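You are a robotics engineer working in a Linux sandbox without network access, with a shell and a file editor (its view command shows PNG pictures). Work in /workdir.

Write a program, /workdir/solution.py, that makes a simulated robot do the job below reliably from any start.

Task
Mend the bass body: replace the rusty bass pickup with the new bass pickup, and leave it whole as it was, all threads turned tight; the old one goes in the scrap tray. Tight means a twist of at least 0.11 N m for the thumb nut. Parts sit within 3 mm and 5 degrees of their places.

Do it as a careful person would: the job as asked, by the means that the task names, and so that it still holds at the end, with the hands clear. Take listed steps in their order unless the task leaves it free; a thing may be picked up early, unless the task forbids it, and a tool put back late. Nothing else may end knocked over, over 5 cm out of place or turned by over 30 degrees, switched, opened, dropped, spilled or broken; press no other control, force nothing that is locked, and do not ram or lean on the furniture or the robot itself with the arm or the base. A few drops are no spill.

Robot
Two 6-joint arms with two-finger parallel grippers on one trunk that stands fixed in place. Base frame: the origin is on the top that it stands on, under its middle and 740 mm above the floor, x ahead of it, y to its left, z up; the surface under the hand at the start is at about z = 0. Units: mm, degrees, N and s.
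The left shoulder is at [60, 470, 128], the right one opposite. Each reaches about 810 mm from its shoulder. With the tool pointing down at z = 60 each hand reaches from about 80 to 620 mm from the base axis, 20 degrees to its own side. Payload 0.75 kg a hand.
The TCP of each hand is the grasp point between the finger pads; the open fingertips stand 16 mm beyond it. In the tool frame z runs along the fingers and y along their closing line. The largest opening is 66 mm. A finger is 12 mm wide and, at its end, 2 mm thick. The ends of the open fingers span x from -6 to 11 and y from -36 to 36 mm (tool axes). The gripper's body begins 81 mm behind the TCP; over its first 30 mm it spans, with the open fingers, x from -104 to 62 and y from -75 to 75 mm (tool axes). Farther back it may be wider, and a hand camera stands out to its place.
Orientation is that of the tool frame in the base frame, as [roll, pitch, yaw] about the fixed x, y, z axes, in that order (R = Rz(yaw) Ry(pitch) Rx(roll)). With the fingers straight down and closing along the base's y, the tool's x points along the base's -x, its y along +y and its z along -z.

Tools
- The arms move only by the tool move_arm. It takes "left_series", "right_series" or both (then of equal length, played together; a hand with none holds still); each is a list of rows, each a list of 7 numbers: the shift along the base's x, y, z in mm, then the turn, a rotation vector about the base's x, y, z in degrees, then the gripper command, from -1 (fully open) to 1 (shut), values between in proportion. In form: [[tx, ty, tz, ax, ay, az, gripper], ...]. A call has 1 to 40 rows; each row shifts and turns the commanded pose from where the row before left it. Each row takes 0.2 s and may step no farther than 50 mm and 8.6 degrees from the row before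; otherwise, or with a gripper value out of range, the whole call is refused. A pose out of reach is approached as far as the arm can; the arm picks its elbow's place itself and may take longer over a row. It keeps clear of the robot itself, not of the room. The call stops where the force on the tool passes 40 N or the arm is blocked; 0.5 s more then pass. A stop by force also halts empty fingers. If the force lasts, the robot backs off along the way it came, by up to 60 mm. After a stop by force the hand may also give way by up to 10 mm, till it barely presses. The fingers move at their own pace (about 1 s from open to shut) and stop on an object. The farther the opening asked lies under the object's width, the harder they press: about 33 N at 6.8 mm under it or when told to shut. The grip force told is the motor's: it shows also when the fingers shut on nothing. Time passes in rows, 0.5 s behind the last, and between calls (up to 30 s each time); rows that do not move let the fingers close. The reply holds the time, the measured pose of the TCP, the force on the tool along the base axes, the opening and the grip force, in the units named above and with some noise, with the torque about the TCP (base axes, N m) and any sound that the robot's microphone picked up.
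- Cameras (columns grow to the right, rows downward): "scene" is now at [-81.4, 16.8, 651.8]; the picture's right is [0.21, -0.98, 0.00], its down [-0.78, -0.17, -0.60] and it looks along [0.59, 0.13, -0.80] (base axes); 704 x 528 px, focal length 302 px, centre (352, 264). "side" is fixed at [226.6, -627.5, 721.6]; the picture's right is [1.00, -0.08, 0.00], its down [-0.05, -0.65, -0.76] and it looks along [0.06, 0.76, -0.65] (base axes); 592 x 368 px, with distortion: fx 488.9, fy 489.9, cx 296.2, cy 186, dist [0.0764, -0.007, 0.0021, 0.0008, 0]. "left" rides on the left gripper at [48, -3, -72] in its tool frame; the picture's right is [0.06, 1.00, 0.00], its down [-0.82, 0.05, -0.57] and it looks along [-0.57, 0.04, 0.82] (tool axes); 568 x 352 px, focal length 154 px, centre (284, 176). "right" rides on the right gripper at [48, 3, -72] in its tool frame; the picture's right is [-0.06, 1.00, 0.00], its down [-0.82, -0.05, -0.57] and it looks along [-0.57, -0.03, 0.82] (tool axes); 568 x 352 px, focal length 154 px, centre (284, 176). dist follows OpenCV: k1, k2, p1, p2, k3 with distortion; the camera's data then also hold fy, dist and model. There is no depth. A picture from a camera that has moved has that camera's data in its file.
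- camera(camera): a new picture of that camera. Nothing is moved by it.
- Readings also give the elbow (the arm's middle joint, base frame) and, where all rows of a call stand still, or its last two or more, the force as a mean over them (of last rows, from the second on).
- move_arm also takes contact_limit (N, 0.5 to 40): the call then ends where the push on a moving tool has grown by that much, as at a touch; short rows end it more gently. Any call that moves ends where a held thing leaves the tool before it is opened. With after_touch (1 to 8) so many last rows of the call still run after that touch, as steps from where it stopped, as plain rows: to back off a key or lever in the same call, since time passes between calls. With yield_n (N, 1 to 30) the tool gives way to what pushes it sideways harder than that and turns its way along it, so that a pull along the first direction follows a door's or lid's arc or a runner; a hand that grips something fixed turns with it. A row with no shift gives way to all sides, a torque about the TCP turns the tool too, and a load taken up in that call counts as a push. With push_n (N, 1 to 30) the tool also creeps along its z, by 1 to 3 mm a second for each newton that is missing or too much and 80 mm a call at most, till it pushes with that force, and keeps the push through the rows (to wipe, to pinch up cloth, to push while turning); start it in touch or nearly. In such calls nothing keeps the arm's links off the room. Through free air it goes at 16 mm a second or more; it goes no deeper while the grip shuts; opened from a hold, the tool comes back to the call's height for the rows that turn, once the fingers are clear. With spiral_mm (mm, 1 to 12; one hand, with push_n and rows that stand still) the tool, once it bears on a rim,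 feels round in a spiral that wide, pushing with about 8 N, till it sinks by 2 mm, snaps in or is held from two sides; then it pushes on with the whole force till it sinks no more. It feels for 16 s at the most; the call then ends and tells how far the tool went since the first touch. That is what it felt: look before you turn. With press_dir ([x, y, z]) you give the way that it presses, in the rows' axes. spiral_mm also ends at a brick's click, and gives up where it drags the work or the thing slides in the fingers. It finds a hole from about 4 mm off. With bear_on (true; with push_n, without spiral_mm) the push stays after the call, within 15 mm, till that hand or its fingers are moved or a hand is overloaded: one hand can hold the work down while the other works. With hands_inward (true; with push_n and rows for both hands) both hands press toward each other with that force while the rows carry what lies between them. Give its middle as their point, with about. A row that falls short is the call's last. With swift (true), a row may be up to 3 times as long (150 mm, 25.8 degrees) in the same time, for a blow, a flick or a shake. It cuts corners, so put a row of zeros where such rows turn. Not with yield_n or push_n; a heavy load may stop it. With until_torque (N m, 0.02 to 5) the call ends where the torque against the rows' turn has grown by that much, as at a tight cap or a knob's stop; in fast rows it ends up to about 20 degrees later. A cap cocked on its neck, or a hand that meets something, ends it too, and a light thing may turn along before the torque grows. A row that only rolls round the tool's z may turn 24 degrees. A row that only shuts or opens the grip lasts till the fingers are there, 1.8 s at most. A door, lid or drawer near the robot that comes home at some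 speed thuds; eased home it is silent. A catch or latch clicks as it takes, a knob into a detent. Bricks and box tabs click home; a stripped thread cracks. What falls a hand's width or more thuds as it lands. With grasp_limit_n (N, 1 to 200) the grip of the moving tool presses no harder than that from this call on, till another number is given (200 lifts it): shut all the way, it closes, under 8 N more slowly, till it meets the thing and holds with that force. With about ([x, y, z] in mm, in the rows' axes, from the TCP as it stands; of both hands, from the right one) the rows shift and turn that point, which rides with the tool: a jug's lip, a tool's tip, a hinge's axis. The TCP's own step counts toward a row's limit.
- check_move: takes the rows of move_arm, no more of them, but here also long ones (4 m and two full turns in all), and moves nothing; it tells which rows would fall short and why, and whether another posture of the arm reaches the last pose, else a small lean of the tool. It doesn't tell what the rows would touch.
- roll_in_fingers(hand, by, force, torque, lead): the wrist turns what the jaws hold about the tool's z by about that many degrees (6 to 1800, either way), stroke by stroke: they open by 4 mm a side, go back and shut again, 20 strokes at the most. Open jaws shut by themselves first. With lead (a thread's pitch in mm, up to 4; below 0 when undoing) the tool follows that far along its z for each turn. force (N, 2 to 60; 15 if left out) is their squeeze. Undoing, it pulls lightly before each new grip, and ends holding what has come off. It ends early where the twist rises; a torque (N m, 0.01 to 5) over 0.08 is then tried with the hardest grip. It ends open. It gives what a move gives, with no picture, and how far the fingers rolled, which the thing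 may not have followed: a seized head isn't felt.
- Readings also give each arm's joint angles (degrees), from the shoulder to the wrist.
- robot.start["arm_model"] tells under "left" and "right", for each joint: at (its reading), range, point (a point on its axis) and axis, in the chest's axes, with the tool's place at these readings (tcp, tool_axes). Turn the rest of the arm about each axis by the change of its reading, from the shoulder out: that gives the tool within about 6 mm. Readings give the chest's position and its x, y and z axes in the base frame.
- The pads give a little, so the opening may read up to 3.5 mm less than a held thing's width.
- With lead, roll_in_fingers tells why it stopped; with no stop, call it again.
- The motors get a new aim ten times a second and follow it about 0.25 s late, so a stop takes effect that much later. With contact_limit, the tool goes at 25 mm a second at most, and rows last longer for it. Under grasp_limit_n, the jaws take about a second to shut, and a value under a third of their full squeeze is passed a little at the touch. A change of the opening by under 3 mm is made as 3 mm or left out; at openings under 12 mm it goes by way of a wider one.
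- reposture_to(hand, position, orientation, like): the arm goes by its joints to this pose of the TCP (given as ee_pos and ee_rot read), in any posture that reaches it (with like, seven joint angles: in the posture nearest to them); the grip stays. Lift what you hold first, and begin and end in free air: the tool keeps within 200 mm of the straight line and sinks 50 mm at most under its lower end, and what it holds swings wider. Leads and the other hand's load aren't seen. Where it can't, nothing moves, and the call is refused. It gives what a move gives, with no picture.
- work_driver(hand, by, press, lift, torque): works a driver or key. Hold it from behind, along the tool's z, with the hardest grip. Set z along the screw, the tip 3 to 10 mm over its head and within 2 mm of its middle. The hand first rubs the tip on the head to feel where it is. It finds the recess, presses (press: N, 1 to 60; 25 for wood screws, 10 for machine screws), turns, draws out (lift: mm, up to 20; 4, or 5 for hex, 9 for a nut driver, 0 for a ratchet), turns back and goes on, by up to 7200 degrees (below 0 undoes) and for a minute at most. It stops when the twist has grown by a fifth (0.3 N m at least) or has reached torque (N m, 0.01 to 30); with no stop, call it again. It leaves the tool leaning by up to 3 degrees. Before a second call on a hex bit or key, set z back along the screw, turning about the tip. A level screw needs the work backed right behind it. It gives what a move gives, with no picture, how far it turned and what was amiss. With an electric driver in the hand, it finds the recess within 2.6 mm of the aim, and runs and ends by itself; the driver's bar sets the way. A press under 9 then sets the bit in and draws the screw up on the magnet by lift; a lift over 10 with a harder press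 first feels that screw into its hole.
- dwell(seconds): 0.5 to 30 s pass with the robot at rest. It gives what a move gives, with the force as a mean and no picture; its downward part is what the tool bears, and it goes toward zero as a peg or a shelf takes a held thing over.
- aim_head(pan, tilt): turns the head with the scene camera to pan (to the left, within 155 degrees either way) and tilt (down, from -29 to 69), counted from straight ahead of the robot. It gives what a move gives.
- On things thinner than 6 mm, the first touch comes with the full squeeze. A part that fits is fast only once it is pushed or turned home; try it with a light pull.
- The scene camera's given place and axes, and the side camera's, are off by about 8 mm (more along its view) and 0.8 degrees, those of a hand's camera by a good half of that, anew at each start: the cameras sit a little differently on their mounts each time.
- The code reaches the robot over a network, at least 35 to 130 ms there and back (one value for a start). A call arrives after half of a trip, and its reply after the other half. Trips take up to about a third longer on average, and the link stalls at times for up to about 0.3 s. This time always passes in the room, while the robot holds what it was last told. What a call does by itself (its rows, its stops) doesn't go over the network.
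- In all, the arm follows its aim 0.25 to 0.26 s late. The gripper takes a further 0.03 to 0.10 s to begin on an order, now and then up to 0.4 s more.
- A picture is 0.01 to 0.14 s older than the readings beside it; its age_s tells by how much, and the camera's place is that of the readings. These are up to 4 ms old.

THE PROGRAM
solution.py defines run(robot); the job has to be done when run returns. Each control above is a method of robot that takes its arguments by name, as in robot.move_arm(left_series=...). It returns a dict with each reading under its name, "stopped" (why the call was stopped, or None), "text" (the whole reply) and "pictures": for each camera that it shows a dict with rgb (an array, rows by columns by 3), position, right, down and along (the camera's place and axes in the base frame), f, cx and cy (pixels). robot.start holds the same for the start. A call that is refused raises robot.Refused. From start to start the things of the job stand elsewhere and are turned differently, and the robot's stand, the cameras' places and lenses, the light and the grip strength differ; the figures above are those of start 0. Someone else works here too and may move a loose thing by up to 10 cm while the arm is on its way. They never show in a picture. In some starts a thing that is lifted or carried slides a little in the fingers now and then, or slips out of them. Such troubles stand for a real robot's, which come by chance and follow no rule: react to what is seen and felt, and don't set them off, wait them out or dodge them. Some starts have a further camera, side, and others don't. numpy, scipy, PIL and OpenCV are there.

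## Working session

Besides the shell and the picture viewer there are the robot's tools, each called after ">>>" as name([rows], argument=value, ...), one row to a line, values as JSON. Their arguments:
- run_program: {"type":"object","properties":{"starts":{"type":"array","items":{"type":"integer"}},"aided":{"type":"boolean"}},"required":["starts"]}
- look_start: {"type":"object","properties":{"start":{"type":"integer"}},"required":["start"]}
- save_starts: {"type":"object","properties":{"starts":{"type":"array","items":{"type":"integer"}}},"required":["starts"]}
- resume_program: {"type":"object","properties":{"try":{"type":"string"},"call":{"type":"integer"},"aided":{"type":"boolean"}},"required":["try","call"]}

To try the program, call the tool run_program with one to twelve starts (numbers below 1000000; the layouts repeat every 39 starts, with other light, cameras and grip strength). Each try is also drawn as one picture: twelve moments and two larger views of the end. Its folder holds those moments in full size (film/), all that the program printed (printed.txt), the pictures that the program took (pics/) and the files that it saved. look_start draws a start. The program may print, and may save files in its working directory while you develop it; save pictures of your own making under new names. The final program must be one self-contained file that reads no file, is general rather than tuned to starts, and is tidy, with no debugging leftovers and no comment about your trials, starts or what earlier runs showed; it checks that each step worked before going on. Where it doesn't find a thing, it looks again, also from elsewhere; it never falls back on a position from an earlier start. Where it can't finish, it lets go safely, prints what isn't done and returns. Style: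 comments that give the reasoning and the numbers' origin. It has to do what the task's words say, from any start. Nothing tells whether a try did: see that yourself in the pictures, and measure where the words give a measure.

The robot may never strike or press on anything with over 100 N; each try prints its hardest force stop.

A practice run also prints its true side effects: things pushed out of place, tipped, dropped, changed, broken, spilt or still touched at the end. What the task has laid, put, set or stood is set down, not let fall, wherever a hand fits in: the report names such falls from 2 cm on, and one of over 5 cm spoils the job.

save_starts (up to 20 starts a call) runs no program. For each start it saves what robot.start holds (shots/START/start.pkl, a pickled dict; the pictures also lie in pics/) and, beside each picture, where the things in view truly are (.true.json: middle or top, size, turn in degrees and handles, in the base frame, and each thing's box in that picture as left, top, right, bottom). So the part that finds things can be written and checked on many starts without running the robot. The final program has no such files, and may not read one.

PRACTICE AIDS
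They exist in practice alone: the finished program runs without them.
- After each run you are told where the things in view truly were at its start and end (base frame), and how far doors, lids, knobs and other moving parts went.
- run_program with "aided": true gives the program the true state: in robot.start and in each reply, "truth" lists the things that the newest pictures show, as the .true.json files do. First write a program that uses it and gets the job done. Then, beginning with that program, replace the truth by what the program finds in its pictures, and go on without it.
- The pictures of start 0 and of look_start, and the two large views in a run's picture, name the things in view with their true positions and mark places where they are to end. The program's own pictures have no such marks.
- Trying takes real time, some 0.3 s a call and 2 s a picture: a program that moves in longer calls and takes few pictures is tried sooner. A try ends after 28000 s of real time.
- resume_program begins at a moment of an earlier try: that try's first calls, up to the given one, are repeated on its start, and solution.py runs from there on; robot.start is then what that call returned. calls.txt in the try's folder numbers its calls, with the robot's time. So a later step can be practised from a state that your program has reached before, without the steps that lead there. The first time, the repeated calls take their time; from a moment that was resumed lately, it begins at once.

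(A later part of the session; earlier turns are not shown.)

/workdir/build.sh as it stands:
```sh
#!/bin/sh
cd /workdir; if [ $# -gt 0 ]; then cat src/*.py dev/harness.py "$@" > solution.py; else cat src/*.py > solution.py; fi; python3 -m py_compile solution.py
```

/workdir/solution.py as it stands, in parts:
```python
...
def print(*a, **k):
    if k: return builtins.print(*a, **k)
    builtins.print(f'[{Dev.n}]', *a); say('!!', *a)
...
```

>>> run_program(starts=[67,50,28,5], aided=true)

```text
start 67: the program ran to its end; ended at 463 s after 362 calls; force stops 0; side effects: none; picture: runs/056_start67/film.png
truly, at the start (base frame, mm): bass pickguard middle [326.0, -40.0, 49.0], turned -90.0 degrees; bass pickup middle [335.0, -70.0, 42.0], turned -90.0 degrees; bass pickup middle [430.0, 223.0, 14.0], turned -70.0 degrees; thumb nut middle [403.0, 51.0, 48.0], turned -90.0 degrees; thumb nut middle [263.0, -107.0, 48.0], turned -90.0 degrees; volume knob middle [253.0, 43.0, 53.0], turned -90.0 degrees; rusty bass pickup middle [335.0, 10.0, 42.0], turned -90.0 degrees; scrap tray top [279.0, 312.0, 4.0], turned -50.0 degrees; bass body middle [336.0, -23.0, 27.0], turned -90.0 degrees; bass body leaflet middle [579.0, -128.0, 139.0], turned -93.0 degrees; string retainer middle [321.0, -275.0, 14.0], turned 180.0 degrees; bushing nut middle [275.0, -275.0, 20.0], turned -90.0 degrees; scrap tray middle [279.0, 312.0, 12.0], turned -50.0 degrees; string nut middle [365.0, -305.0, 18.0], turned 0.0 degrees; bushing nut middle [225.0, -275.0, 20.0], turned -90.0 degrees; parts board middle [295.0, -305.0, 10.0], turned -90.0 degrees
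truly, at the end (base frame, mm): bass pickguard middle [325.0, -40.0, 49.0], turned -90.0 degrees; bass pickup middle [335.0, -70.0, 42.0], turned -90.0 degrees; bass pickup middle [430.0, 223.0, 14.0], turned -70.0 degrees; thumb nut middle [403.0, 51.0, 48.0], turned -90.0 degrees; thumb nut middle [263.0, -107.0, 48.0], turned -90.0 degrees; volume knob middle [275.0, 110.0, 50.0], turned -98.0 degrees; rusty bass pickup middle [335.0, 10.0, 42.0], turned -90.0 degrees; scrap tray top [279.0, 312.0, 4.0], turned -50.0 degrees; bass body middle [335.0, -23.0, 27.0], turned -90.0 degrees; bushing nut middle [275.0, -275.0, 20.0], turned -90.0 degrees; bushing nut middle [225.0, -275.0, 20.0], turned -90.0 degrees; bushing nut middle [275.0, -330.0, 20.0], turned -90.0 degrees; bushing nut middle [225.0, -330.0, 20.0], turned -90.0 degrees; string retainer middle [321.0, -275.0, 14.0], turned 180.0 degrees; truss rod cover middle [321.0, -329.0, 17.0], turned -90.0 degrees; parts board middle [295.0, -305.0, 10.0], turned -90.0 degrees
[362] first -1 A+0+0+0(7,3.1) B+0+0+0(-1,-0.2) C+0-1+0(3,0.0) A+0+0+0(11,3.0) B+0+0+0(-1,-0.0) C+0+0-1(-1,-0.1) A-1+0+0(13,4.2) B+0+0+0(2,0.2) C+0+0+0(0,-0.1) A-1+0-1(7,3.1) B+0+0+0(-1,-0.0) C-1+0+0(0,-0.1) A-1+0+0(11,4.1) B+0+0+0(-1,-0.1) C+0+0+0(3,-0.1)

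start 50: the program ran to its end; ended at 474 s after 356 calls; force stops 0; side effects: none; picture: runs/056_start50/film.png
truly, at the start (base frame, mm): bass pickguard middle [326.0, -40.0, 49.0], turned -90.0 degrees; bass pickup middle [335.0, -70.0, 42.0], turned -90.0 degrees; bass pickup middle [504.0, 231.0, 14.0], turned -27.0 degrees; thumb nut middle [403.0, 51.0, 48.0], turned -90.0 degrees; thumb nut middle [263.0, -107.0, 48.0], turned -90.0 degrees; volume knob middle [253.0, 43.0, 53.0], turned -90.0 degrees; rusty bass pickup middle [335.0, 10.0, 42.0], turned -90.0 degrees; scrap tray top [111.0, 254.0, 4.0], turned 90.0 degrees; bass body middle [336.0, -23.0, 27.0], turned -90.0 degrees; string retainer middle [321.0, -275.0, 14.0], turned 180.0 degrees; bushing nut middle [275.0, -275.0, 20.0], turned -90.0 degrees; bushing nut middle [225.0, -275.0, 20.0], turned -90.0 degrees; string nut middle [365.0, -305.0, 18.0], turned 0.0 degrees; parts board middle [295.0, -305.0, 10.0], turned -90.0 degrees; bass body leaflet middle [639.0, -65.0, 139.0], turned -91.0 degrees; truss rod cover middle [321.0, -329.0, 17.0], turned -90.0 degrees
truly, at the end (base frame, mm): bass pickguard middle [326.0, -40.0, 49.0], turned -90.0 degrees; bass pickup middle [335.0, -70.0, 42.0], turned -90.0 degrees; bass pickup middle [504.0, 231.0, 14.0], turned -27.0 degrees; thumb nut middle [403.0, 51.0, 48.0], turned -90.0 degrees; thumb nut middle [263.0, -107.0, 48.0], turned -90.0 degrees; volume knob middle [276.0, 109.0, 50.0], turned -97.0 degrees; rusty bass pickup middle [335.0, 10.0, 42.0], turned -90.0 degrees; scrap tray top [111.0, 254.0, 4.0], turned 90.0 degrees; bass body middle [336.0, -22.0, 27.0], turned -90.0 degrees; bushing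 nut middle [275.0, -275.0, 20.0], turned -90.0 degrees; bushing nut middle [225.0, -275.0, 20.0], turned -90.0 degrees; bushing nut middle [275.0, -330.0, 20.0], turned -90.0 degrees; bushing nut middle [225.0, -330.0, 20.0], turned -90.0 degrees; string retainer middle [321.0, -275.0, 14.0], turned 180.0 degrees; truss rod cover middle [321.0, -329.0, 17.0], turned -90.0 degrees; parts board middle [295.0, -305.0, 10.0], turned -90.0 degrees
[356] first +0 A+0+0+0(8,3.6) B+0-1+0(-1,-0.2) C+0+0+0(-2,0.2) A+0+0+0(11,3.3) B+0+0+0(-0,-0.0) C+0+0+0(-0,-0.1) A-1+0+0(7,3.1) B+0+0-1(-1,-0.2) C+0+0-1(-2,-0.1) A+0+0+0(9,5.2) B+0+0+0(0,-0.2) C+0+0+0(-1,-0.2) A-1+0+0(6,2.4) B-1+0+0(-1,-0.1) C+0-1+0(-1,-0.0)

start 28: the program ran to its end; ended at 449 s after 359 calls; force stops 0; side effects: none; picture: runs/056_start28/film.png
truly, at the start (base frame, mm): bass pickguard middle [326.0, -40.0, 49.0], turned -90.0 degrees; bass pickup middle [335.0, -70.0, 42.0], turned -90.0 degrees; bass pickup middle [430.0, 223.0, 14.0], turned -70.0 degrees; thumb nut middle [403.0, 51.0, 48.0], turned -90.0 degrees; thumb nut middle [263.0, -107.0, 48.0], turned -90.0 degrees; volume knob middle [253.0, 43.0, 53.0], turned -90.0 degrees; rusty bass pickup middle [335.0, 10.0, 42.0], turned -90.0 degrees; scrap tray top [279.0, 312.0, 4.0], turned -50.0 degrees; bass body middle [336.0, -23.0, 27.0], turned -90.0 degrees; scrap tray middle [279.0, 312.0, 12.0], turned -50.0 degrees; bass body leaflet middle [579.0, -128.0, 139.0], turned -93.0 degrees; string retainer middle [321.0, -275.0, 14.0], turned 180.0 degrees; bushing nut middle [275.0, -275.0, 20.0], turned -90.0 degrees; string nut middle [365.0, -305.0, 18.0], turned 0.0 degrees; bushing nut middle [225.0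, -275.0, 20.0], turned -90.0 degrees; parts board middle [295.0, -305.0, 10.0], turned -90.0 degrees
truly, at the end (base frame, mm): bass pickguard middle [326.0, -40.0, 49.0], turned -90.0 degrees; bass pickup middle [335.0, -70.0, 42.0], turned -90.0 degrees; bass pickup middle [430.0, 223.0, 14.0], turned -70.0 degrees; thumb nut middle [403.0, 51.0, 48.0], turned -90.0 degrees; thumb nut middle [263.0, -107.0, 48.0], turned -90.0 degrees; volume knob middle [276.0, 109.0, 50.0], turned -90.0 degrees; rusty bass pickup middle [335.0, 10.0, 42.0], turned -90.0 degrees; scrap tray top [279.0, 312.0, 4.0], turned -50.0 degrees; bass body middle [336.0, -23.0, 27.0], turned -90.0 degrees; bushing nut middle [275.0, -275.0, 20.0], turned -90.0 degrees; bushing nut middle [225.0, -275.0, 20.0], turned -90.0 degrees; bushing nut middle [275.0, -330.0, 20.0], turned -90.0 degrees; bushing nut middle [225.0, -330.0, 20.0], turned -90.0 degrees; string retainer middle [321.0, -275.0, 14.0], turned 180.0 degrees; truss rod cover middle [321.0, -329.0, 17.0], turned -90.0 degrees; parts board middle [295.0, -305.0, 10.0], turned -90.0 degrees
[359] first -1 A+0+0+0(9,3.2) B+0+0+0(2,0.0) C+0+0+0(-0,-0.1) A+0+0+0(7,3.2) B+0+0+0(-0,0.2) C+0+1+0(-0,0.1) A+0+0+0(9,4.1) B+0+0+0(0,-0.1) C+0+0+0(0,0.0) A-1+0+0(6,2.9) B+0+0+0(-2,-0.1) C+1-1+1(-0,-0.1) A+0+0+0(8,4.2) B+0+0+0(3,0.1) C+0+0+0(0,-0.1)

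start 5: the program ran to its end; ended at 480 s after 378 calls; force stops 0; side effects: none; picture: runs/056_start5/film.png
truly, at the start (base frame, mm): bass pickguard middle [326.0, -40.0, 49.0], turned -90.0 degrees; bass pickup middle [335.0, -70.0, 42.0], turned -90.0 degrees; bass pickup middle [228.0, 304.0, 14.0], turned -163.0 degrees; thumb nut middle [403.0, 51.0, 48.0], turned -90.0 degrees; thumb nut middle [263.0, -107.0, 48.0], turned -90.0 degrees; volume knob middle [253.0, 43.0, 53.0], turned -90.0 degrees; rusty bass pickup middle [335.0, 10.0, 42.0], turned -90.0 degrees; scrap tray top [404.0, 305.0, 4.0], turned -127.0 degrees; bass body middle [336.0, -23.0, 27.0], turned -90.0 degrees; scrap tray middle [404.0, 305.0, 12.0], turned -127.0 degrees; bass body leaflet middle [616.0, 72.0, 139.0], turned -91.0 degrees; string retainer middle [321.0, -275.0, 14.0], turned 180.0 degrees; bushing nut middle [275.0, -275.0, 20.0], turned -90.0 degrees; bushing nut middle [225.0, -275.0, 20.0], turned -90.0 degrees; string nut middle [365.0, -305.0, 18.0], turned 0.0 degrees; parts board middle [295.0, -305.0, 10.0], turned -90.0 degrees
truly, at the end (base frame, mm): bass pickguard middle [326.0, -40.0, 49.0], turned -90.0 degrees; bass pickup middle [335.0, -70.0, 42.0], turned -90.0 degrees; bass pickup middle [228.0, 304.0, 14.0], turned -163.0 degrees; thumb nut middle [403.0, 51.0, 48.0], turned -90.0 degrees; thumb nut middle [263.0, -107.0, 48.0], turned -90.0 degrees; volume knob middle [275.0, 109.0, 50.0], turned -117.0 degrees; rusty bass pickup middle [335.0, 10.0, 42.0], turned -90.0 degrees; scrap tray top [404.0, 305.0, 4.0], turned -127.0 degrees; bass body middle [336.0, -23.0, 27.0], turned -90.0 degrees; bushing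 nut middle [225.0, -275.0, 20.0], turned -90.0 degrees; bushing nut middle [275.0, -275.0, 20.0], turned -90.0 degrees; bushing nut middle [225.0, -330.0, 20.0], turned -90.0 degrees; bushing nut middle [275.0, -330.0, 20.0], turned -90.0 degrees; string retainer middle [321.0, -275.0, 14.0], turned 180.0 degrees; parts board middle [295.0, -305.0, 10.0], turned -90.0 degrees; truss rod cover middle [321.0, -329.0, 17.0], turned -90.0 degrees
[27] the volume knob slipped out of the fingers; trying again
[378] first -22 A+0+0+0(11,5.4) B+0-3+0(1,-0.1) C+0+0+0(2,0.3) A-1+0+0(7,3.0) B+0+0+0(1,-0.0) C+0+0+0(0,-0.1) A+0-1+0(10,4.0) B+0+0+0(-1,-0.2) C+0+0+0(-1,-0.1) A+0+0+0(6,2.3) B+0+0+0(1,-0.1) C+0+0+0(-0,-0.1) A-1+1+0(8,3.5) B+0+0+0(1,0.0) C+0+0+0(-2,-0.0)
```

```bash
cd /workdir && ./build.sh && cmp solution.py old/solution_h.py && echo same
```

```text
same
```

>>> run_program(starts=[73,74,75,76,77,78,79,80,81,82,83,84])

```text
start 73: the program ran to its end; ended at 1142 s after 616 calls; force stops 0; side effects: none; picture: runs/057_start73/film.png
truly, at the start (base frame, mm): bass pickguard middle [326.0, -40.0, 49.0], turned -90.0 degrees; bass pickup middle [335.0, -70.0, 42.0], turned -90.0 degrees; bass pickup middle [175.0, 254.0, 14.0], turned 162.0 degrees; thumb nut middle [403.0, 51.0, 48.0], turned -90.0 degrees; thumb nut middle [263.0, -107.0, 48.0], turned -90.0 degrees; volume knob middle [253.0, 43.0, 53.0], turned -90.0 degrees; rusty bass pickup middle [335.0, 10.0, 42.0], turned -90.0 degrees; scrap tray top [363.0, 267.0, 4.0], turned 128.0 degrees; bass body middle [336.0, -23.0, 27.0], turned -90.0 degrees; scrap tray middle [363.0, 267.0, 12.0], turned 128.0 degrees; string retainer middle [321.0, -275.0, 14.0], turned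 180.0 degrees; bushing nut middle [275.0, -275.0, 20.0], turned -90.0 degrees; bushing nut middle [225.0, -275.0, 20.0], turned -90.0 degrees; string nut middle [365.0, -305.0, 18.0], turned 0.0 degrees; parts board middle [295.0, -305.0, 10.0], turned -90.0 degrees; bass body leaflet middle [613.0, 10.0, 139.0], turned -83.0 degrees
truly, at the end (base frame, mm): bass pickguard middle [323.0, -43.0, 49.0], turned -89.0 degrees; bass pickup middle [334.0, -73.0, 42.0], turned -89.0 degrees; bass pickup middle [332.0, 7.0, 42.0], turned -89.0 degrees; thumb nut middle [399.0, 50.0, 48.0], turned -58.0 degrees; thumb nut middle [262.0, -111.0, 48.0], turned -40.0 degrees; volume knob middle [249.0, 39.0, 53.0], turned -89.0 degrees; rusty bass pickup middle [360.0, 270.0, 18.0], turned -52.0 degrees; scrap tray top [363.0, 267.0, 4.0], turned 128.0 degrees; bushing nut middle [275.0, -275.0, 20.0], turned -90.0 degrees; bushing nut middle [225.0, -275.0, 20.0], turned -90.0 degrees; bushing nut middle [275.0, -330.0, 20.0], turned -90.0 degrees; bushing nut middle [225.0, -330.0, 20.0], turned -90.0 degrees; string retainer middle [321.0, -275.0, 14.0], turned 180.0 degrees; truss rod cover middle [321.0, -329.0, 17.0], turned -90.0 degrees; parts board middle [295.0, -305.0, 10.0], turned -90.0 degrees; string nut middle [365.0, -305.0, 18.0], turned 0.0 degrees
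thumb nut tightened with 0.27 N m
thumb nut tightened with 0.24 N m
The bass has its new pickup and is whole again.

start 74: the program ran to its end; ended at 1152 s after 609 calls; force stops 0; side effects: none; picture: runs/057_start74/film.png
truly, at the start (base frame, mm): bass pickguard middle [326.0, -40.0, 49.0], turned -90.0 degrees; bass pickup middle [335.0, -70.0, 42.0], turned -90.0 degrees; bass pickup middle [236.0, 362.0, 14.0], turned -37.0 degrees; thumb nut middle [403.0, 51.0, 48.0], turned -90.0 degrees; thumb nut middle [263.0, -107.0, 48.0], turned -90.0 degrees; volume knob middle [253.0, 43.0, 53.0], turned -90.0 degrees; rusty bass pickup middle [335.0, 10.0, 42.0], turned -90.0 degrees; scrap tray top [422.0, 281.0, 4.0], turned -133.0 degrees; bass body middle [336.0, -22.0, 27.0], turned -90.0 degrees; bass body leaflet middle [602.0, -80.0, 139.0], turned -97.0 degrees; scrap tray middle [422.0, 281.0, 12.0], turned -133.0 degrees; string retainer middle [321.0, -275.0, 14.0], turned -180.0 degrees; bushing nut middle [275.0, -275.0, 20.0], turned -90.0 degrees; bushing nut middle [225.0, -275.0, 20.0], turned -90.0 degrees; string nut middle [365.0, -305.0, 18.0], turned 0.0 degrees; parts board middle [295.0, -305.0, 10.0], turned -90.0 degrees
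truly, at the end (base frame, mm): bass pickguard middle [320.0, -43.0, 49.0], turned -88.0 degrees; bass pickup middle [331.0, -73.0, 42.0], turned -88.0 degrees; bass pickup middle [328.0, 7.0, 42.0], turned -88.0 degrees; thumb nut middle [395.0, 51.0, 48.0], turned -52.0 degrees; thumb nut middle [260.0, -112.0, 48.0], turned -40.0 degrees; volume knob middle [246.0, 38.0, 53.0], turned -88.0 degrees; rusty bass pickup middle [417.0, 286.0, 18.0], turned -133.0 degrees; scrap tray top [422.0, 281.0, 4.0], turned -133.0 degrees; bushing nut middle [275.0, -275.0, 20.0], turned -90.0 degrees; bushing nut middle [225.0, -275.0, 20.0], turned -90.0 degrees; bushing nut middle [275.0, -330.0, 20.0], turned -90.0 degrees; bushing nut middle [225.0, -330.0, 20.0], turned -90.0 degrees; string retainer middle [321.0, -275.0, 14.0], turned -180.0 degrees; parts board middle [295.0, -305.0, 10.0], turned -90.0 degrees; truss rod cover middle [321.0, -328.0, 17.0], turned -90.0 degrees; string nut middle [365.0, -305.0, 18.0], turned 0.0 degrees
thumb nut tightened with 0.28 N m
thumb nut tightened with 0.21 N m
The bass has its new pickup and is whole again.

start 75: the program ran to its end; ended at 1231 s after 657 calls; force stops 0; side effects: none; picture: runs/057_start75/film.png
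truly, at the start (base frame, mm): bass pickguard middle [326.0, -40.0, 49.0], turned -90.0 degrees; bass pickup middle [335.0, -70.0, 42.0], turned -90.0 degrees; bass pickup middle [213.0, 263.0, 14.0], turned 167.0 degrees; thumb nut middle [403.0, 51.0, 48.0], turned -90.0 degrees; thumb nut middle [263.0, -107.0, 48.0], turned -90.0 degrees; volume knob middle [253.0, 43.0, 53.0], turned -90.0 degrees; rusty bass pickup middle [335.0, 10.0, 42.0], turned -90.0 degrees; scrap tray top [366.0, 273.0, 4.0], turned 120.0 degrees; bass body middle [336.0, -23.0, 27.0], turned -90.0 degrees; scrap tray middle [366.0, 273.0, 12.0], turned 120.0 degrees; bass body leaflet middle [624.0, -5.0, 139.0], turned -90.0 degrees; string retainer middle [321.0, -275.0, 14.0], turned 180.0 degrees; bushing nut middle [275.0, -275.0, 20.0], turned -90.0 degrees; bushing nut middle [225.0, -275.0, 20.0], turned -90.0 degrees; string nut middle [365.0, -305.0, 18.0], turned 0.0 degrees; parts board middle [295.0, -305.0, 10.0], turned -90.0 degrees
truly, at the end (base frame, mm): bass pickguard middle [320.0, -45.0, 49.0], turned -90.0 degrees; bass pickup middle [331.0, -75.0, 42.0], turned -90.0 degrees; bass pickup middle [331.0, 5.0, 42.0], turned -90.0 degrees; thumb nut middle [398.0, 47.0, 48.0], turned -53.0 degrees; thumb nut middle [259.0, -112.0, 48.0], turned -35.0 degrees; volume knob middle [248.0, 37.0, 53.0], turned -89.0 degrees; rusty bass pickup middle [364.0, 276.0, 18.0], turned -60.0 degrees; scrap tray top [366.0, 273.0, 4.0], turned 120.0 degrees; bushing nut middle [225.0, -275.0, 20.0], turned -90.0 degrees; bushing nut middle [275.0, -275.0, 20.0], turned -90.0 degrees; bushing nut middle [225.0, -330.0, 20.0], turned -90.0 degrees; bushing nut middle [275.0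, -330.0, 20.0], turned -90.0 degrees; string retainer middle [321.0, -275.0, 14.0], turned 180.0 degrees; parts board middle [295.0, -305.0, 10.0], turned -90.0 degrees; truss rod cover middle [321.0, -329.0, 17.0], turned -90.0 degrees; string nut middle [365.0, -305.0, 18.0], turned 0.0 degrees
the new pickup doesn't sit in its place; trying again
the thumb nut didn't go in; trying again
thumb nut tightened with 0.27 N m
thumb nut tightened with 0.24 N m
The bass has its new pickup and is whole again.

start 76: the program ran to its end; ended at 1165 s after 611 calls; force stops 0; side effects: none; picture: runs/057_start76/film.png
truly, at the start (base frame, mm): bass pickguard middle [326.0, -40.0, 49.0], turned -90.0 degrees; bass pickup middle [335.0, -70.0, 42.0], turned -90.0 degrees; bass pickup middle [365.0, 391.0, 14.0], turned -11.0 degrees; thumb nut middle [403.0, 51.0, 48.0], turned -90.0 degrees; thumb nut middle [263.0, -107.0, 48.0], turned -90.0 degrees; volume knob middle [253.0, 43.0, 53.0], turned -90.0 degrees; rusty bass pickup middle [335.0, 10.0, 42.0], turned -90.0 degrees; scrap tray top [362.0, 245.0, 4.0], turned -93.0 degrees; bass body middle [336.0, -23.0, 27.0], turned -90.0 degrees; scrap tray middle [362.0, 245.0, 12.0], turned -93.0 degrees; bass body leaflet middle [594.0, -9.0, 139.0], turned -95.0 degrees; string retainer middle [321.0, -275.0, 14.0], turned 180.0 degrees; bushing nut middle [275.0, -275.0, 20.0], turned -90.0 degrees; string nut middle [365.0, -305.0, 18.0], turned 0.0 degrees; bushing nut middle [225.0, -275.0, 20.0], turned -90.0 degrees; parts board middle [295.0, -305.0, 10.0], turned -90.0 degrees
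truly, at the end (base frame, mm): bass pickguard middle [323.0, -41.0, 49.0], turned -90.0 degrees; bass pickup middle [333.0, -70.0, 42.0], turned -90.0 degrees; bass pickup middle [332.0, 10.0, 42.0], turned 91.0 degrees; thumb nut middle [400.0, 52.0, 48.0], turned -27.0 degrees; thumb nut middle [262.0, -108.0, 48.0], turned -35.0 degrees; volume knob middle [250.0, 41.0, 53.0], turned -90.0 degrees; rusty bass pickup middle [359.0, 248.0, 18.0], turned -92.0 degrees; scrap tray top [362.0, 245.0, 4.0], turned -93.0 degrees; bushing nut middle [275.0, -275.0, 20.0], turned -90.0 degrees; bushing nut middle [225.0, -275.0, 20.0], turned -90.0 degrees; bushing nut middle [275.0, -330.0, 20.0], turned -90.0 degrees; bushing nut middle [225.0, -330.0, 20.0], turned -90.0 degrees; string retainer middle [321.0, -275.0, 14.0], turned 180.0 degrees; parts board middle [295.0, -305.0, 10.0], turned -90.0 degrees; truss rod cover middle [321.0, -329.0, 17.0], turned -90.0 degrees; string nut middle [365.0, -305.0, 18.0], turned 0.0 degrees
thumb nut tightened with 0.25 N m
thumb nut tightened with 0.26 N m
The bass has its new pickup and is whole again.

start 77: the program ran to its end; ended at 1105 s after 606 calls; force stops 0; side effects: none; picture: runs/057_start77/film.png
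truly, at the start (base frame, mm): bass pickguard middle [326.0, -40.0, 49.0], turned -90.0 degrees; bass pickup middle [335.0, -70.0, 42.0], turned -90.0 degrees; bass pickup middle [87.0, 291.0, 14.0], turned 33.0 degrees; thumb nut middle [403.0, 51.0, 48.0], turned -90.0 degrees; thumb nut middle [263.0, -107.0, 48.0], turned -90.0 degrees; volume knob middle [253.0, 43.0, 53.0], turned -90.0 degrees; rusty bass pickup middle [335.0, 10.0, 42.0], turned -90.0 degrees; scrap tray top [393.0, 408.0, 4.0], turned 57.0 degrees; bass body middle [336.0, -23.0, 27.0], turned -90.0 degrees; scrap tray middle [393.0, 408.0, 12.0], turned 57.0 degrees; bass body leaflet middle [589.0, -79.0, 139.0], turned -88.0 degrees; string retainer middle [321.0, -275.0, 14.0], turned 180.0 degrees; shipping label middle [280.0, 620.0, 75.0], turned -90.0 degrees; bushing nut middle [275.0, -275.0, 20.0], turned -90.0 degrees; bushing nut middle [225.0, -275.0, 20.0], turned -90.0 degrees; label feeder middle [306.0, 620.0, 38.0], turned -90.0 degrees
truly, at the end (base frame, mm): bass pickguard middle [326.0, -41.0, 49.0], turned -89.0 degrees; bass pickup middle [334.0, -71.0, 42.0], turned -89.0 degrees; bass pickup middle [333.0, 9.0, 42.0], turned 91.0 degrees; thumb nut middle [401.0, 51.0, 48.0], turned -56.0 degrees; thumb nut middle [263.0, -109.0, 48.0], turned -37.0 degrees; volume knob middle [251.0, 41.0, 53.0], turned -90.0 degrees; rusty bass pickup middle [387.0, 412.0, 18.0], turned -123.0 degrees; scrap tray top [393.0, 408.0, 4.0], turned 57.0 degrees; bushing nut middle [225.0, -275.0, 20.0], turned -90.0 degrees; bushing nut middle [275.0, -275.0, 20.0], turned -90.0 degrees; bushing nut middle [225.0, -330.0, 20.0], turned -90.0 degrees; bushing nut middle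 [275.0, -330.0, 20.0], turned -90.0 degrees; string retainer middle [321.0, -275.0, 14.0], turned 180.0 degrees; parts board middle [295.0, -305.0, 10.0], turned -90.0 degrees; truss rod cover middle [321.0, -329.0, 17.0], turned -90.0 degrees; string nut middle [365.0, -305.0, 18.0], turned 0.0 degrees
thumb nut tightened with 0.27 N m
thumb nut tightened with 0.26 N m
The bass has its new pickup and is whole again.

start 78: the program ran to its end; ended at 1115 s after 579 calls; force stops 0; side effects: none; picture: runs/057_start78/film.png
truly, at the start (base frame, mm): bass pickguard middle [326.0, -40.0, 49.0], turned -90.0 degrees; bass pickup middle [335.0, -70.0, 42.0], turned -90.0 degrees; bass pickup middle [438.0, 366.0, 14.0], turned -31.0 degrees; thumb nut middle [403.0, 51.0, 48.0], turned -90.0 degrees; thumb nut middle [263.0, -107.0, 48.0], turned -90.0 degrees; volume knob middle [253.0, 43.0, 53.0], turned -90.0 degrees; rusty bass pickup middle [335.0, 10.0, 42.0], turned -90.0 degrees; scrap tray top [145.0, 277.0, 4.0], turned 159.0 degrees; bass body middle [336.0, -23.0, 27.0], turned -90.0 degrees; string retainer middle [321.0, -275.0, 14.0], turned 180.0 degrees; bushing nut middle [275.0, -275.0, 20.0], turned -90.0 degrees; bass body leaflet middle [617.0, -46.0, 139.0], turned -85.0 degrees; string nut middle [365.0, -305.0, 18.0], turned 0.0 degrees; bushing nut middle [225.0, -275.0, 20.0], turned -90.0 degrees; scrap tray middle [145.0, 277.0, 12.0], turned 159.0 degrees; parts board middle [295.0, -305.0, 10.0], turned -90.0 degrees
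truly, at the end (base frame, mm): bass pickguard middle [322.0, -42.0, 49.0], turned -88.0 degrees; bass pickup middle [333.0, -73.0, 42.0], turned -88.0 degrees; bass pickup middle [330.0, 7.0, 42.0], turned -88.0 degrees; thumb nut middle [397.0, 50.0, 48.0], turned -60.0 degrees; thumb nut middle [262.0, -112.0, 48.0], turned -35.0 degrees; volume knob middle [247.0, 38.0, 53.0], turned -88.0 degrees; rusty bass pickup middle [143.0, 285.0, 18.0], turned 159.0 degrees; scrap tray top [145.0, 277.0, 4.0], turned 159.0 degrees; bushing nut middle [275.0, -275.0, 20.0], turned -90.0 degrees; bushing nut middle [225.0, -275.0, 20.0], turned -90.0 degrees; bushing nut middle [275.0, -330.0, 20.0], turned -90.0 degrees; bushing nut middle [225.0, -330.0, 20.0], turned -90.0 degrees; string retainer middle [321.0, -275.0, 14.0], turned 180.0 degrees; truss rod cover middle [321.0, -329.0, 17.0], turned -90.0 degrees; parts board middle [295.0, -305.0, 10.0], turned -90.0 degrees; string nut middle [365.0, -305.0, 18.0], turned 0.0 degrees
thumb nut tightened with 0.26 N m
thumb nut tightened with 0.26 N m
The bass has its new pickup and is whole again.

start 79: the program ran to its end; ended at 1120 s after 606 calls; force stops 0; side effects: none; picture: runs/057_start79/film.png
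truly, at the start (base frame, mm): bass pickguard middle [326.0, -40.0, 49.0], turned -90.0 degrees; bass pickup middle [335.0, -70.0, 42.0], turned -90.0 degrees; bass pickup middle [257.0, 386.0, 14.0], turned 162.0 degrees; thumb nut middle [403.0, 51.0, 48.0], turned -90.0 degrees; thumb nut middle [263.0, -107.0, 48.0], turned -90.0 degrees; volume knob middle [253.0, 43.0, 53.0], turned -90.0 degrees; rusty bass pickup middle [335.0, 10.0, 42.0], turned -90.0 degrees; scrap tray top [488.0, 313.0, 4.0], turned -117.0 degrees; bass body middle [336.0, -23.0, 27.0], turned -90.0 degrees; bushing nut middle [275.0, -275.0, 20.0], turned -90.0 degrees; string retainer middle [321.0, -275.0, 14.0], turned 180.0 degrees; bushing nut middle [225.0, -275.0, 20.0], turned -90.0 degrees; bass body leaflet middle [607.0, 2.0, 139.0], turned -89.0 degrees; scrap tray middle [488.0, 313.0, 12.0], turned -117.0 degrees; parts board middle [295.0, -305.0, 10.0], turned -90.0 degrees; string nut middle [365.0, -305.0, 18.0], turned 0.0 degrees
truly, at the end (base frame, mm): bass pickguard middle [324.0, -41.0, 49.0], turned -89.0 degrees; bass pickup middle [333.0, -72.0, 42.0], turned -89.0 degrees; bass pickup middle [332.0, 8.0, 42.0], turned -89.0 degrees; thumb nut middle [399.0, 51.0, 48.0], turned -53.0 degrees; thumb nut middle [263.0, -110.0, 48.0], turned -39.0 degrees; volume knob middle [250.0, 40.0, 53.0], turned -89.0 degrees; rusty bass pickup middle [487.0, 313.0, 18.0], turned -117.0 degrees; scrap tray top [488.0, 313.0, 4.0], turned -117.0 degrees; bushing nut middle [225.0, -275.0, 20.0], turned -90.0 degrees; bushing nut middle [275.0, -275.0, 20.0], turned -90.0 degrees; bushing nut middle [225.0, -330.0, 20.0], turned -90.0 degrees; bushing nut middle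 [275.0, -330.0, 20.0], turned -90.0 degrees; string retainer middle [321.0, -275.0, 14.0], turned 180.0 degrees; parts board middle [295.0, -305.0, 10.0], turned -90.0 degrees; truss rod cover middle [321.0, -329.0, 17.0], turned -90.0 degrees; string nut middle [365.0, -305.0, 18.0], turned 0.0 degrees
thumb nut tightened with 0.27 N m
thumb nut tightened with 0.25 N m
The bass has its new pickup and is whole again.

start 80: the program ran to its end; ended at 1161 s after 596 calls; force stops 0; side effects: none; picture: runs/057_start80/film.png
truly, at the start (base frame, mm): bass pickguard middle [326.0, -40.0, 49.0], turned -90.0 degrees; bass pickup middle [335.0, -70.0, 42.0], turned -90.0 degrees; bass pickup middle [293.0, 237.0, 14.0], turned 143.0 degrees; thumb nut middle [403.0, 51.0, 48.0], turned -90.0 degrees; thumb nut middle [263.0, -107.0, 48.0], turned -90.0 degrees; volume knob middle [253.0, 43.0, 53.0], turned -90.0 degrees; rusty bass pickup middle [335.0, 10.0, 42.0], turned -90.0 degrees; scrap tray top [131.0, 279.0, 4.0], turned 8.0 degrees; bass body middle [336.0, -23.0, 27.0], turned -90.0 degrees; string retainer middle [321.0, -275.0, 14.0], turned 180.0 degrees; bushing nut middle [275.0, -275.0, 20.0], turned -90.0 degrees; bass body leaflet middle [608.0, -18.0, 139.0], turned -97.0 degrees; string nut middle [365.0, -305.0, 18.0], turned 0.0 degrees; bushing nut middle [225.0, -275.0, 20.0], turned -90.0 degrees; parts board middle [295.0, -305.0, 10.0], turned -90.0 degrees; truss rod cover middle [321.0, -329.0, 17.0], turned -90.0 degrees
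truly, at the end (base frame, mm): bass pickguard middle [323.0, -44.0, 49.0], turned -90.0 degrees; bass pickup middle [333.0, -73.0, 42.0], turned -89.0 degrees; bass pickup middle [332.0, 7.0, 42.0], turned -89.0 degrees; thumb nut middle [400.0, 49.0, 48.0], turned -63.0 degrees; thumb nut middle [262.0, -111.0, 48.0], turned -34.0 degrees; volume knob middle [250.0, 39.0, 53.0], turned -90.0 degrees; rusty bass pickup middle [131.0, 286.0, 18.0], turned -172.0 degrees; scrap tray top [131.0, 279.0, 4.0], turned 8.0 degrees; bushing nut middle [275.0, -275.0, 20.0], turned -90.0 degrees; bushing nut middle [225.0, -275.0, 20.0], turned -90.0 degrees; bushing nut middle [275.0, -330.0, 20.0], turned -90.0 degrees; bushing nut middle [225.0, -330.0, 20.0], turned -90.0 degrees; string retainer middle [321.0, -275.0, 14.0], turned 180.0 degrees; truss rod cover middle [321.0, -329.0, 17.0], turned -90.0 degrees; parts board middle [295.0, -305.0, 10.0], turned -90.0 degrees; string nut middle [365.0, -305.0, 18.0], turned 0.0 degrees
thumb nut tightened with 0.26 N m
thumb nut tightened with 0.27 N m
The bass has its new pickup and is whole again.

start 81: the program ran to its end; ended at 1223 s after 675 calls; force stops 0; side effects: none; picture: runs/057_start81/film.png
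truly, at the start (base frame, mm): bass pickguard middle [326.0, -40.0, 49.0], turned -90.0 degrees; bass pickup middle [335.0, -70.0, 42.0], turned -90.0 degrees; bass pickup middle [223.0, 424.0, 14.0], turned 162.0 degrees; thumb nut middle [403.0, 51.0, 48.0], turned -90.0 degrees; thumb nut middle [263.0, -107.0, 48.0], turned -90.0 degrees; volume knob middle [253.0, 43.0, 53.0], turned -90.0 degrees; rusty bass pickup middle [335.0, 10.0, 42.0], turned -90.0 degrees; scrap tray top [355.0, 260.0, 4.0], turned -101.0 degrees; bass body middle [336.0, -23.0, 27.0], turned -90.0 degrees; scrap tray middle [355.0, 260.0, 12.0], turned -101.0 degrees; bass body leaflet middle [606.0, -59.0, 139.0], turned -99.0 degrees; string retainer middle [321.0, -275.0, 14.0], turned 180.0 degrees; bushing nut middle [275.0, -275.0, 20.0], turned -90.0 degrees; string nut middle [365.0, -305.0, 18.0], turned 0.0 degrees; bushing nut middle [225.0, -275.0, 20.0], turned -90.0 degrees; parts board middle [295.0, -305.0, 10.0], turned -90.0 degrees
truly, at the end (base frame, mm): bass pickguard middle [324.0, -41.0, 49.0], turned -89.0 degrees; bass pickup middle [332.0, -72.0, 42.0], turned -89.0 degrees; bass pickup middle [332.0, 7.0, 42.0], turned -89.0 degrees; thumb nut middle [399.0, 50.0, 48.0], turned -57.0 degrees; thumb nut middle [261.0, -110.0, 48.0], turned -10.0 degrees; volume knob middle [249.0, 40.0, 53.0], turned -89.0 degrees; rusty bass pickup middle [353.0, 262.0, 18.0], turned -101.0 degrees; scrap tray top [355.0, 260.0, 4.0], turned -101.0 degrees; bushing nut middle [275.0, -275.0, 20.0], turned -90.0 degrees; bushing nut middle [225.0, -275.0, 20.0], turned -90.0 degrees; bushing nut middle [275.0, -330.0, 20.0], turned -90.0 degrees; bushing nut middle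 [225.0, -330.0, 20.0], turned -90.0 degrees; string retainer middle [321.0, -275.0, 14.0], turned 180.0 degrees; parts board middle [295.0, -305.0, 10.0], turned -90.0 degrees; truss rod cover middle [321.0, -329.0, 17.0], turned -90.0 degrees; string nut middle [365.0, -305.0, 18.0], turned 0.0 degrees
the new pickup doesn't sit in its place; trying again
thumb nut tightened with 0.28 N m
thumb nut tightened with 0.26 N m
The bass has its new pickup and is whole again.

start 82: the program ran to its end; ended at 1098 s after 590 calls; force stops 0; side effects: none; picture: runs/057_start82/film.png
truly, at the start (base frame, mm): bass pickguard middle [326.0, -40.0, 49.0], turned -90.0 degrees; bass pickup middle [335.0, -70.0, 42.0], turned -90.0 degrees; bass pickup middle [162.0, 300.0, 14.0], turned 73.0 degrees; thumb nut middle [403.0, 51.0, 48.0], turned -90.0 degrees; thumb nut middle [263.0, -107.0, 48.0], turned -90.0 degrees; volume knob middle [253.0, 43.0, 53.0], turned -90.0 degrees; rusty bass pickup middle [335.0, 10.0, 42.0], turned -90.0 degrees; scrap tray top [340.0, 282.0, 4.0], turned -14.0 degrees; bass body middle [336.0, -23.0, 27.0], turned -90.0 degrees; scrap tray middle [340.0, 282.0, 12.0], turned -14.0 degrees; string retainer middle [321.0, -275.0, 14.0], turned 180.0 degrees; bushing nut middle [275.0, -275.0, 20.0], turned -90.0 degrees; bushing nut middle [225.0, -275.0, 20.0], turned -90.0 degrees; string nut middle [365.0, -305.0, 18.0], turned 0.0 degrees; bass body leaflet middle [611.0, -18.0, 139.0], turned -84.0 degrees; parts board middle [295.0, -305.0, 10.0], turned -90.0 degrees
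truly, at the end (base frame, mm): bass pickguard middle [323.0, -41.0, 49.0], turned -90.0 degrees; bass pickup middle [334.0, -70.0, 42.0], turned -89.0 degrees; bass pickup middle [332.0, 10.0, 42.0], turned 91.0 degrees; thumb nut middle [400.0, 52.0, 48.0], turned -55.0 degrees; thumb nut middle [262.0, -108.0, 48.0], turned -22.0 degrees; volume knob middle [250.0, 42.0, 53.0], turned -91.0 degrees; rusty bass pickup middle [339.0, 286.0, 18.0], turned 166.0 degrees; scrap tray top [340.0, 282.0, 4.0], turned -14.0 degrees; bushing nut middle [275.0, -275.0, 20.0], turned -90.0 degrees; bushing nut middle [225.0, -275.0, 20.0], turned -90.0 degrees; bushing nut middle [275.0, -330.0, 20.0], turned -90.0 degrees; bushing nut middle [225.0, -330.0, 20.0], turned -90.0 degrees; string retainer middle [321.0, -275.0, 14.0], turned 180.0 degrees; truss rod cover middle [321.0, -329.0, 17.0], turned -90.0 degrees; parts board middle [295.0, -305.0, 10.0], turned -90.0 degrees; string nut middle [365.0, -305.0, 18.0], turned 0.0 degrees
thumb nut tightened with 0.27 N m
thumb nut tightened with 0.27 N m
The bass has its new pickup and is whole again.

start 83: the program ran to its end; ended at 1098 s after 583 calls; force stops 0; side effects: none; picture: runs/057_start83/film.png
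truly, at the start (base frame, mm): bass pickguard middle [326.0, -40.0, 49.0], turned -90.0 degrees; bass pickup middle [335.0, -70.0, 42.0], turned -90.0 degrees; bass pickup middle [228.0, 304.0, 14.0], turned -163.0 degrees; thumb nut middle [403.0, 51.0, 48.0], turned -90.0 degrees; thumb nut middle [263.0, -107.0, 48.0], turned -90.0 degrees; volume knob middle [253.0, 43.0, 53.0], turned -90.0 degrees; rusty bass pickup middle [335.0, 10.0, 42.0], turned -90.0 degrees; scrap tray top [404.0, 305.0, 4.0], turned -127.0 degrees; bass body middle [336.0, -23.0, 27.0], turned -90.0 degrees; bass body leaflet middle [616.0, 72.0, 139.0], turned -91.0 degrees; string retainer middle [321.0, -275.0, 14.0], turned 180.0 degrees; bushing nut middle [275.0, -275.0, 20.0], turned -90.0 degrees; bushing nut middle [225.0, -275.0, 20.0], turned -90.0 degrees; string nut middle [365.0, -305.0, 18.0], turned 0.0 degrees; scrap tray middle [404.0, 305.0, 12.0], turned -127.0 degrees; parts board middle [295.0, -305.0, 10.0], turned -90.0 degrees
truly, at the end (base frame, mm): bass pickguard middle [323.0, -41.0, 49.0], turned -89.0 degrees; bass pickup middle [333.0, -70.0, 42.0], turned -89.0 degrees; bass pickup middle [331.0, 10.0, 42.0], turned -89.0 degrees; thumb nut middle [399.0, 52.0, 48.0], turned -58.0 degrees; thumb nut middle [262.0, -108.0, 48.0], turned -37.0 degrees; volume knob middle [249.0, 42.0, 53.0], turned -89.0 degrees; rusty bass pickup middle [401.0, 307.0, 18.0], turned -128.0 degrees; scrap tray top [404.0, 305.0, 4.0], turned -127.0 degrees; bushing nut middle [275.0, -275.0, 20.0], turned -90.0 degrees; bushing nut middle [225.0, -275.0, 20.0], turned -90.0 degrees; bushing nut middle [275.0, -330.0, 20.0], turned -90.0 degrees; bushing nut middle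 [225.0, -330.0, 20.0], turned -90.0 degrees; string retainer middle [321.0, -275.0, 14.0], turned 180.0 degrees; parts board middle [295.0, -305.0, 10.0], turned -90.0 degrees; truss rod cover middle [321.0, -329.0, 17.0], turned -90.0 degrees; string nut middle [365.0, -305.0, 18.0], turned 0.0 degrees
thumb nut tightened with 0.24 N m
thumb nut tightened with 0.26 N m
The bass has its new pickup and is whole again.

start 84: the program ran to its end; ended at 1080 s after 590 calls; force stops 0; side effects: none; picture: runs/057_start84/film.png
truly, at the start (base frame, mm): bass pickguard middle [326.0, -40.0, 49.0], turned -90.0 degrees; bass pickup middle [335.0, -70.0, 42.0], turned -90.0 degrees; bass pickup middle [406.0, 273.0, 14.0], turned -111.0 degrees; thumb nut middle [403.0, 51.0, 48.0], turned -90.0 degrees; thumb nut middle [263.0, -107.0, 48.0], turned -90.0 degrees; volume knob middle [253.0, 43.0, 53.0], turned -90.0 degrees; rusty bass pickup middle [335.0, 10.0, 42.0], turned -90.0 degrees; scrap tray top [188.0, 317.0, 4.0], turned 138.0 degrees; bass body middle [336.0, -23.0, 27.0], turned -90.0 degrees; scrap tray middle [188.0, 317.0, 12.0], turned 138.0 degrees; bushing nut middle [275.0, -275.0, 20.0], turned -90.0 degrees; bass body leaflet middle [589.0, 20.0, 139.0], turned -87.0 degrees; string retainer middle [321.0, -275.0, 14.0], turned 180.0 degrees; bushing nut middle [225.0, -275.0, 20.0], turned -90.0 degrees; parts board middle [295.0, -305.0, 10.0], turned -90.0 degrees; string nut middle [365.0, -305.0, 18.0], turned 0.0 degrees
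truly, at the end (base frame, mm): bass pickguard middle [322.0, -43.0, 49.0], turned -90.0 degrees; bass pickup middle [332.0, -72.0, 42.0], turned -89.0 degrees; bass pickup middle [331.0, 8.0, 42.0], turned -89.0 degrees; thumb nut middle [399.0, 50.0, 48.0], turned -55.0 degrees; thumb nut middle [261.0, -110.0, 48.0], turned -33.0 degrees; volume knob middle [249.0, 40.0, 53.0], turned -89.0 degrees; rusty bass pickup middle [185.0, 322.0, 18.0], turned 138.0 degrees; scrap tray top [188.0, 317.0, 4.0], turned 138.0 degrees; bushing nut middle [275.0, -275.0, 20.0], turned -90.0 degrees; bushing nut middle [225.0, -275.0, 20.0], turned -90.0 degrees; bushing nut middle [275.0, -330.0, 20.0], turned -90.0 degrees; bushing nut middle [225.0, -330.0, 20.0], turned -90.0 degrees; string retainer middle [321.0, -275.0, 14.0], turned 180.0 degrees; parts board middle [295.0, -305.0, 10.0], turned -90.0 degrees; truss rod cover middle [321.0, -329.0, 17.0], turned -90.0 degrees; scrap tray middle [188.0, 317.0, 12.0], turned 138.0 degrees
thumb nut tightened with 0.26 N m
thumb nut tightened with 0.27 N m
The bass has its new pickup and is whole again.
```

```bash
cd /workdir && cmp solution.py old/solution_h.py && cmp solution.py runs/057_start84/solution.py && echo "solution.py = the program that ran" 
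python3 - <<'EOF'
import numpy as np
# true end places from the run report: guard, sound pickup, new pickup, nut, nut, knob; then yaw of guard, sound, new, knob
S=np.array([[326,-40],[335,-70],[335,10],[403,51],[263,-107],[253,43]],float)
E={73:([323,-43,334,-73,332,7,399,50,262,-111,249,39],[-89,-89,-89,-89]),
74:([320,-43,331,-73,328,7,395,51,260,-112,246,38],[-88,-88,-88,-88]),
75:([320,-45,331,-75,331,5,398,47,259,-112,248,37],[-90,-90,-90,-89]),
76:([323,-41,333,-70,332,10,400,52,262,-108,250,41],[-90,-90,91,-90]),
77:([326,-41,334,-71,333,9,401,51,263,-109,251,41],[-89,-89,91,-90]),
78:([322,-42,333,-73,330,7,397,50,262,-112,247,38],[-88,-88,-88,-88]),
79:([324,-41,333,-72,332,8,399,51,263,-110,250,40],[-89,-89,-89,-89]),
80:([323,-44,333,-73,332,7,400,49,262,-111,250,39],[-90,-89,-89,-90]),
81:([324,-41,332,-72,332,7,399,50,261,-110,249,40],[-89,-89,-89,-89]),
82:([323,-41,334,-70,332,10,400,52,262,-108,250,42],[-90,-89,91,-91]),
83:([323,-41,333,-70,331,10,399,52,262,-108,249,42],[-89,-89,-89,-89]),
84:([322,-43,332,-72,331,8,399,50,261,-110,249,40],[-90,-89,-89,-89])}
for s,(p,y) in E.items():
    P=np.reshape(p,(6,2))@[1,1j]; Q=S@[1,1j]; k=[1,3,4,5]
    r=np.sum((P[k]-P[k].mean())*np.conj(Q[k]-Q[k].mean())); r/=abs(r)
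    miss=abs(P-(P[k].mean()+r*(Q-Q[k].mean()))); turn=np.degrees(np.angle(r))
    print(s,'body moved %.0f mm, worst part %.1f mm, %.1f deg'%(abs(P[k].mean()-Q[k].mean()),miss.max(),np.abs((np.array(y)-turn)%180-90).max()))
EOF
```

```text
solution.py = the program that ran
73 body moved 4 mm, worst part 0.9 mm, 0.2 deg
74 body moved 6 mm, worst part 1.1 mm, 0.2 deg
75 body moved 7 mm, worst part 1.7 mm, 0.5 deg
76 body moved 2 mm, worst part 1.2 mm, 0.8 deg
77 body moved 2 mm, worst part 1.0 mm, 0.7 deg
78 body moved 5 mm, worst part 1.4 mm, 0.3 deg
79 body moved 3 mm, worst part 0.8 mm, 0.1 deg
80 body moved 4 mm, worst part 1.3 mm, 0.7 deg
81 body moved 4 mm, worst part 1.5 mm, 0.3 deg
82 body moved 2 mm, worst part 1.6 mm, 1.8 deg
83 body moved 3 mm, worst part 1.1 mm, 0.1 deg
84 body moved 4 mm, worst part 1.3 mm, 0.7 deg
```

View /workdir/runs/057_start75/film.png

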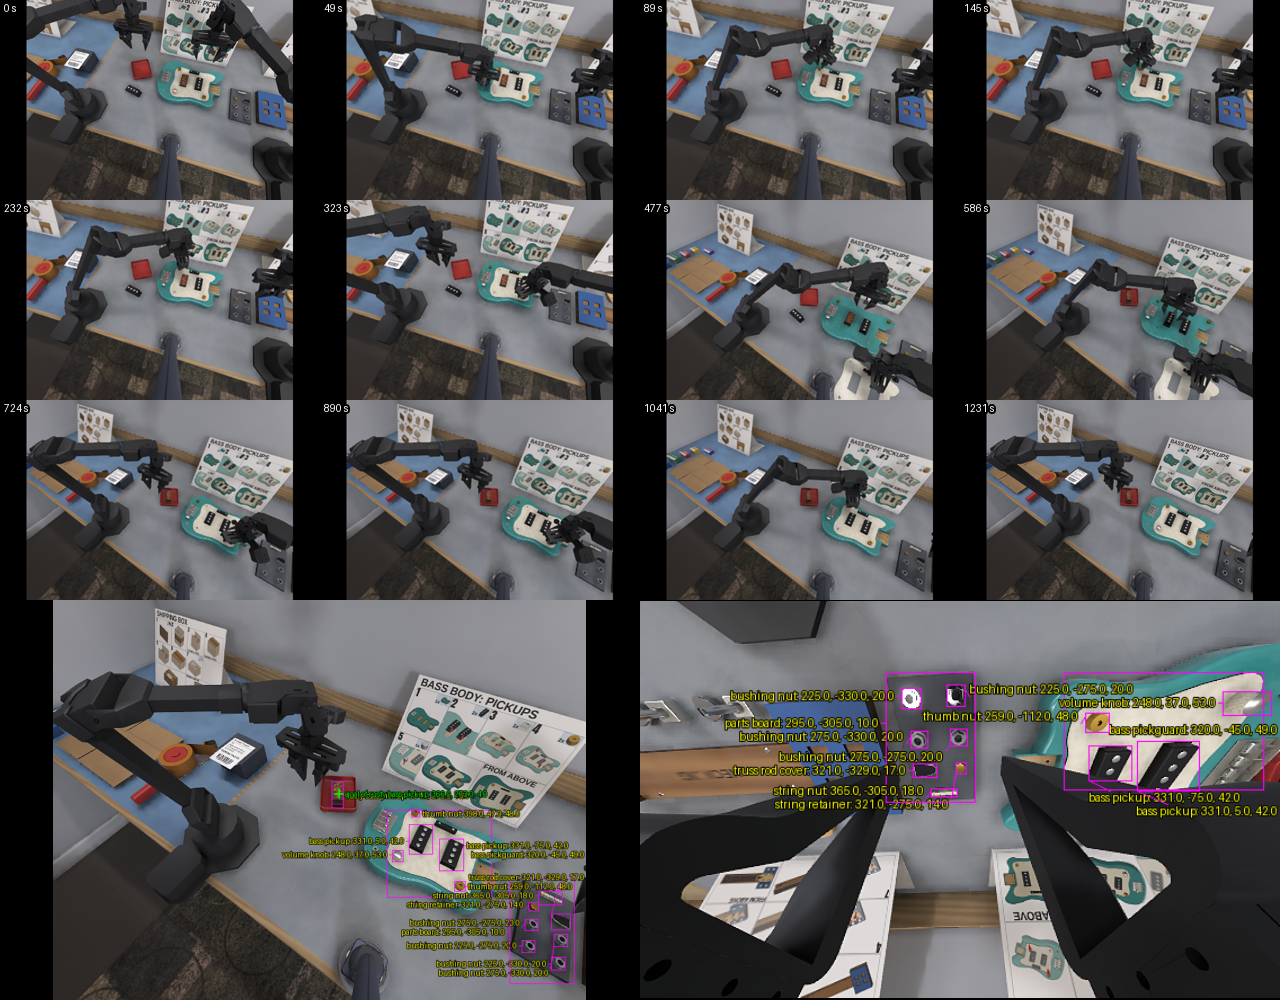

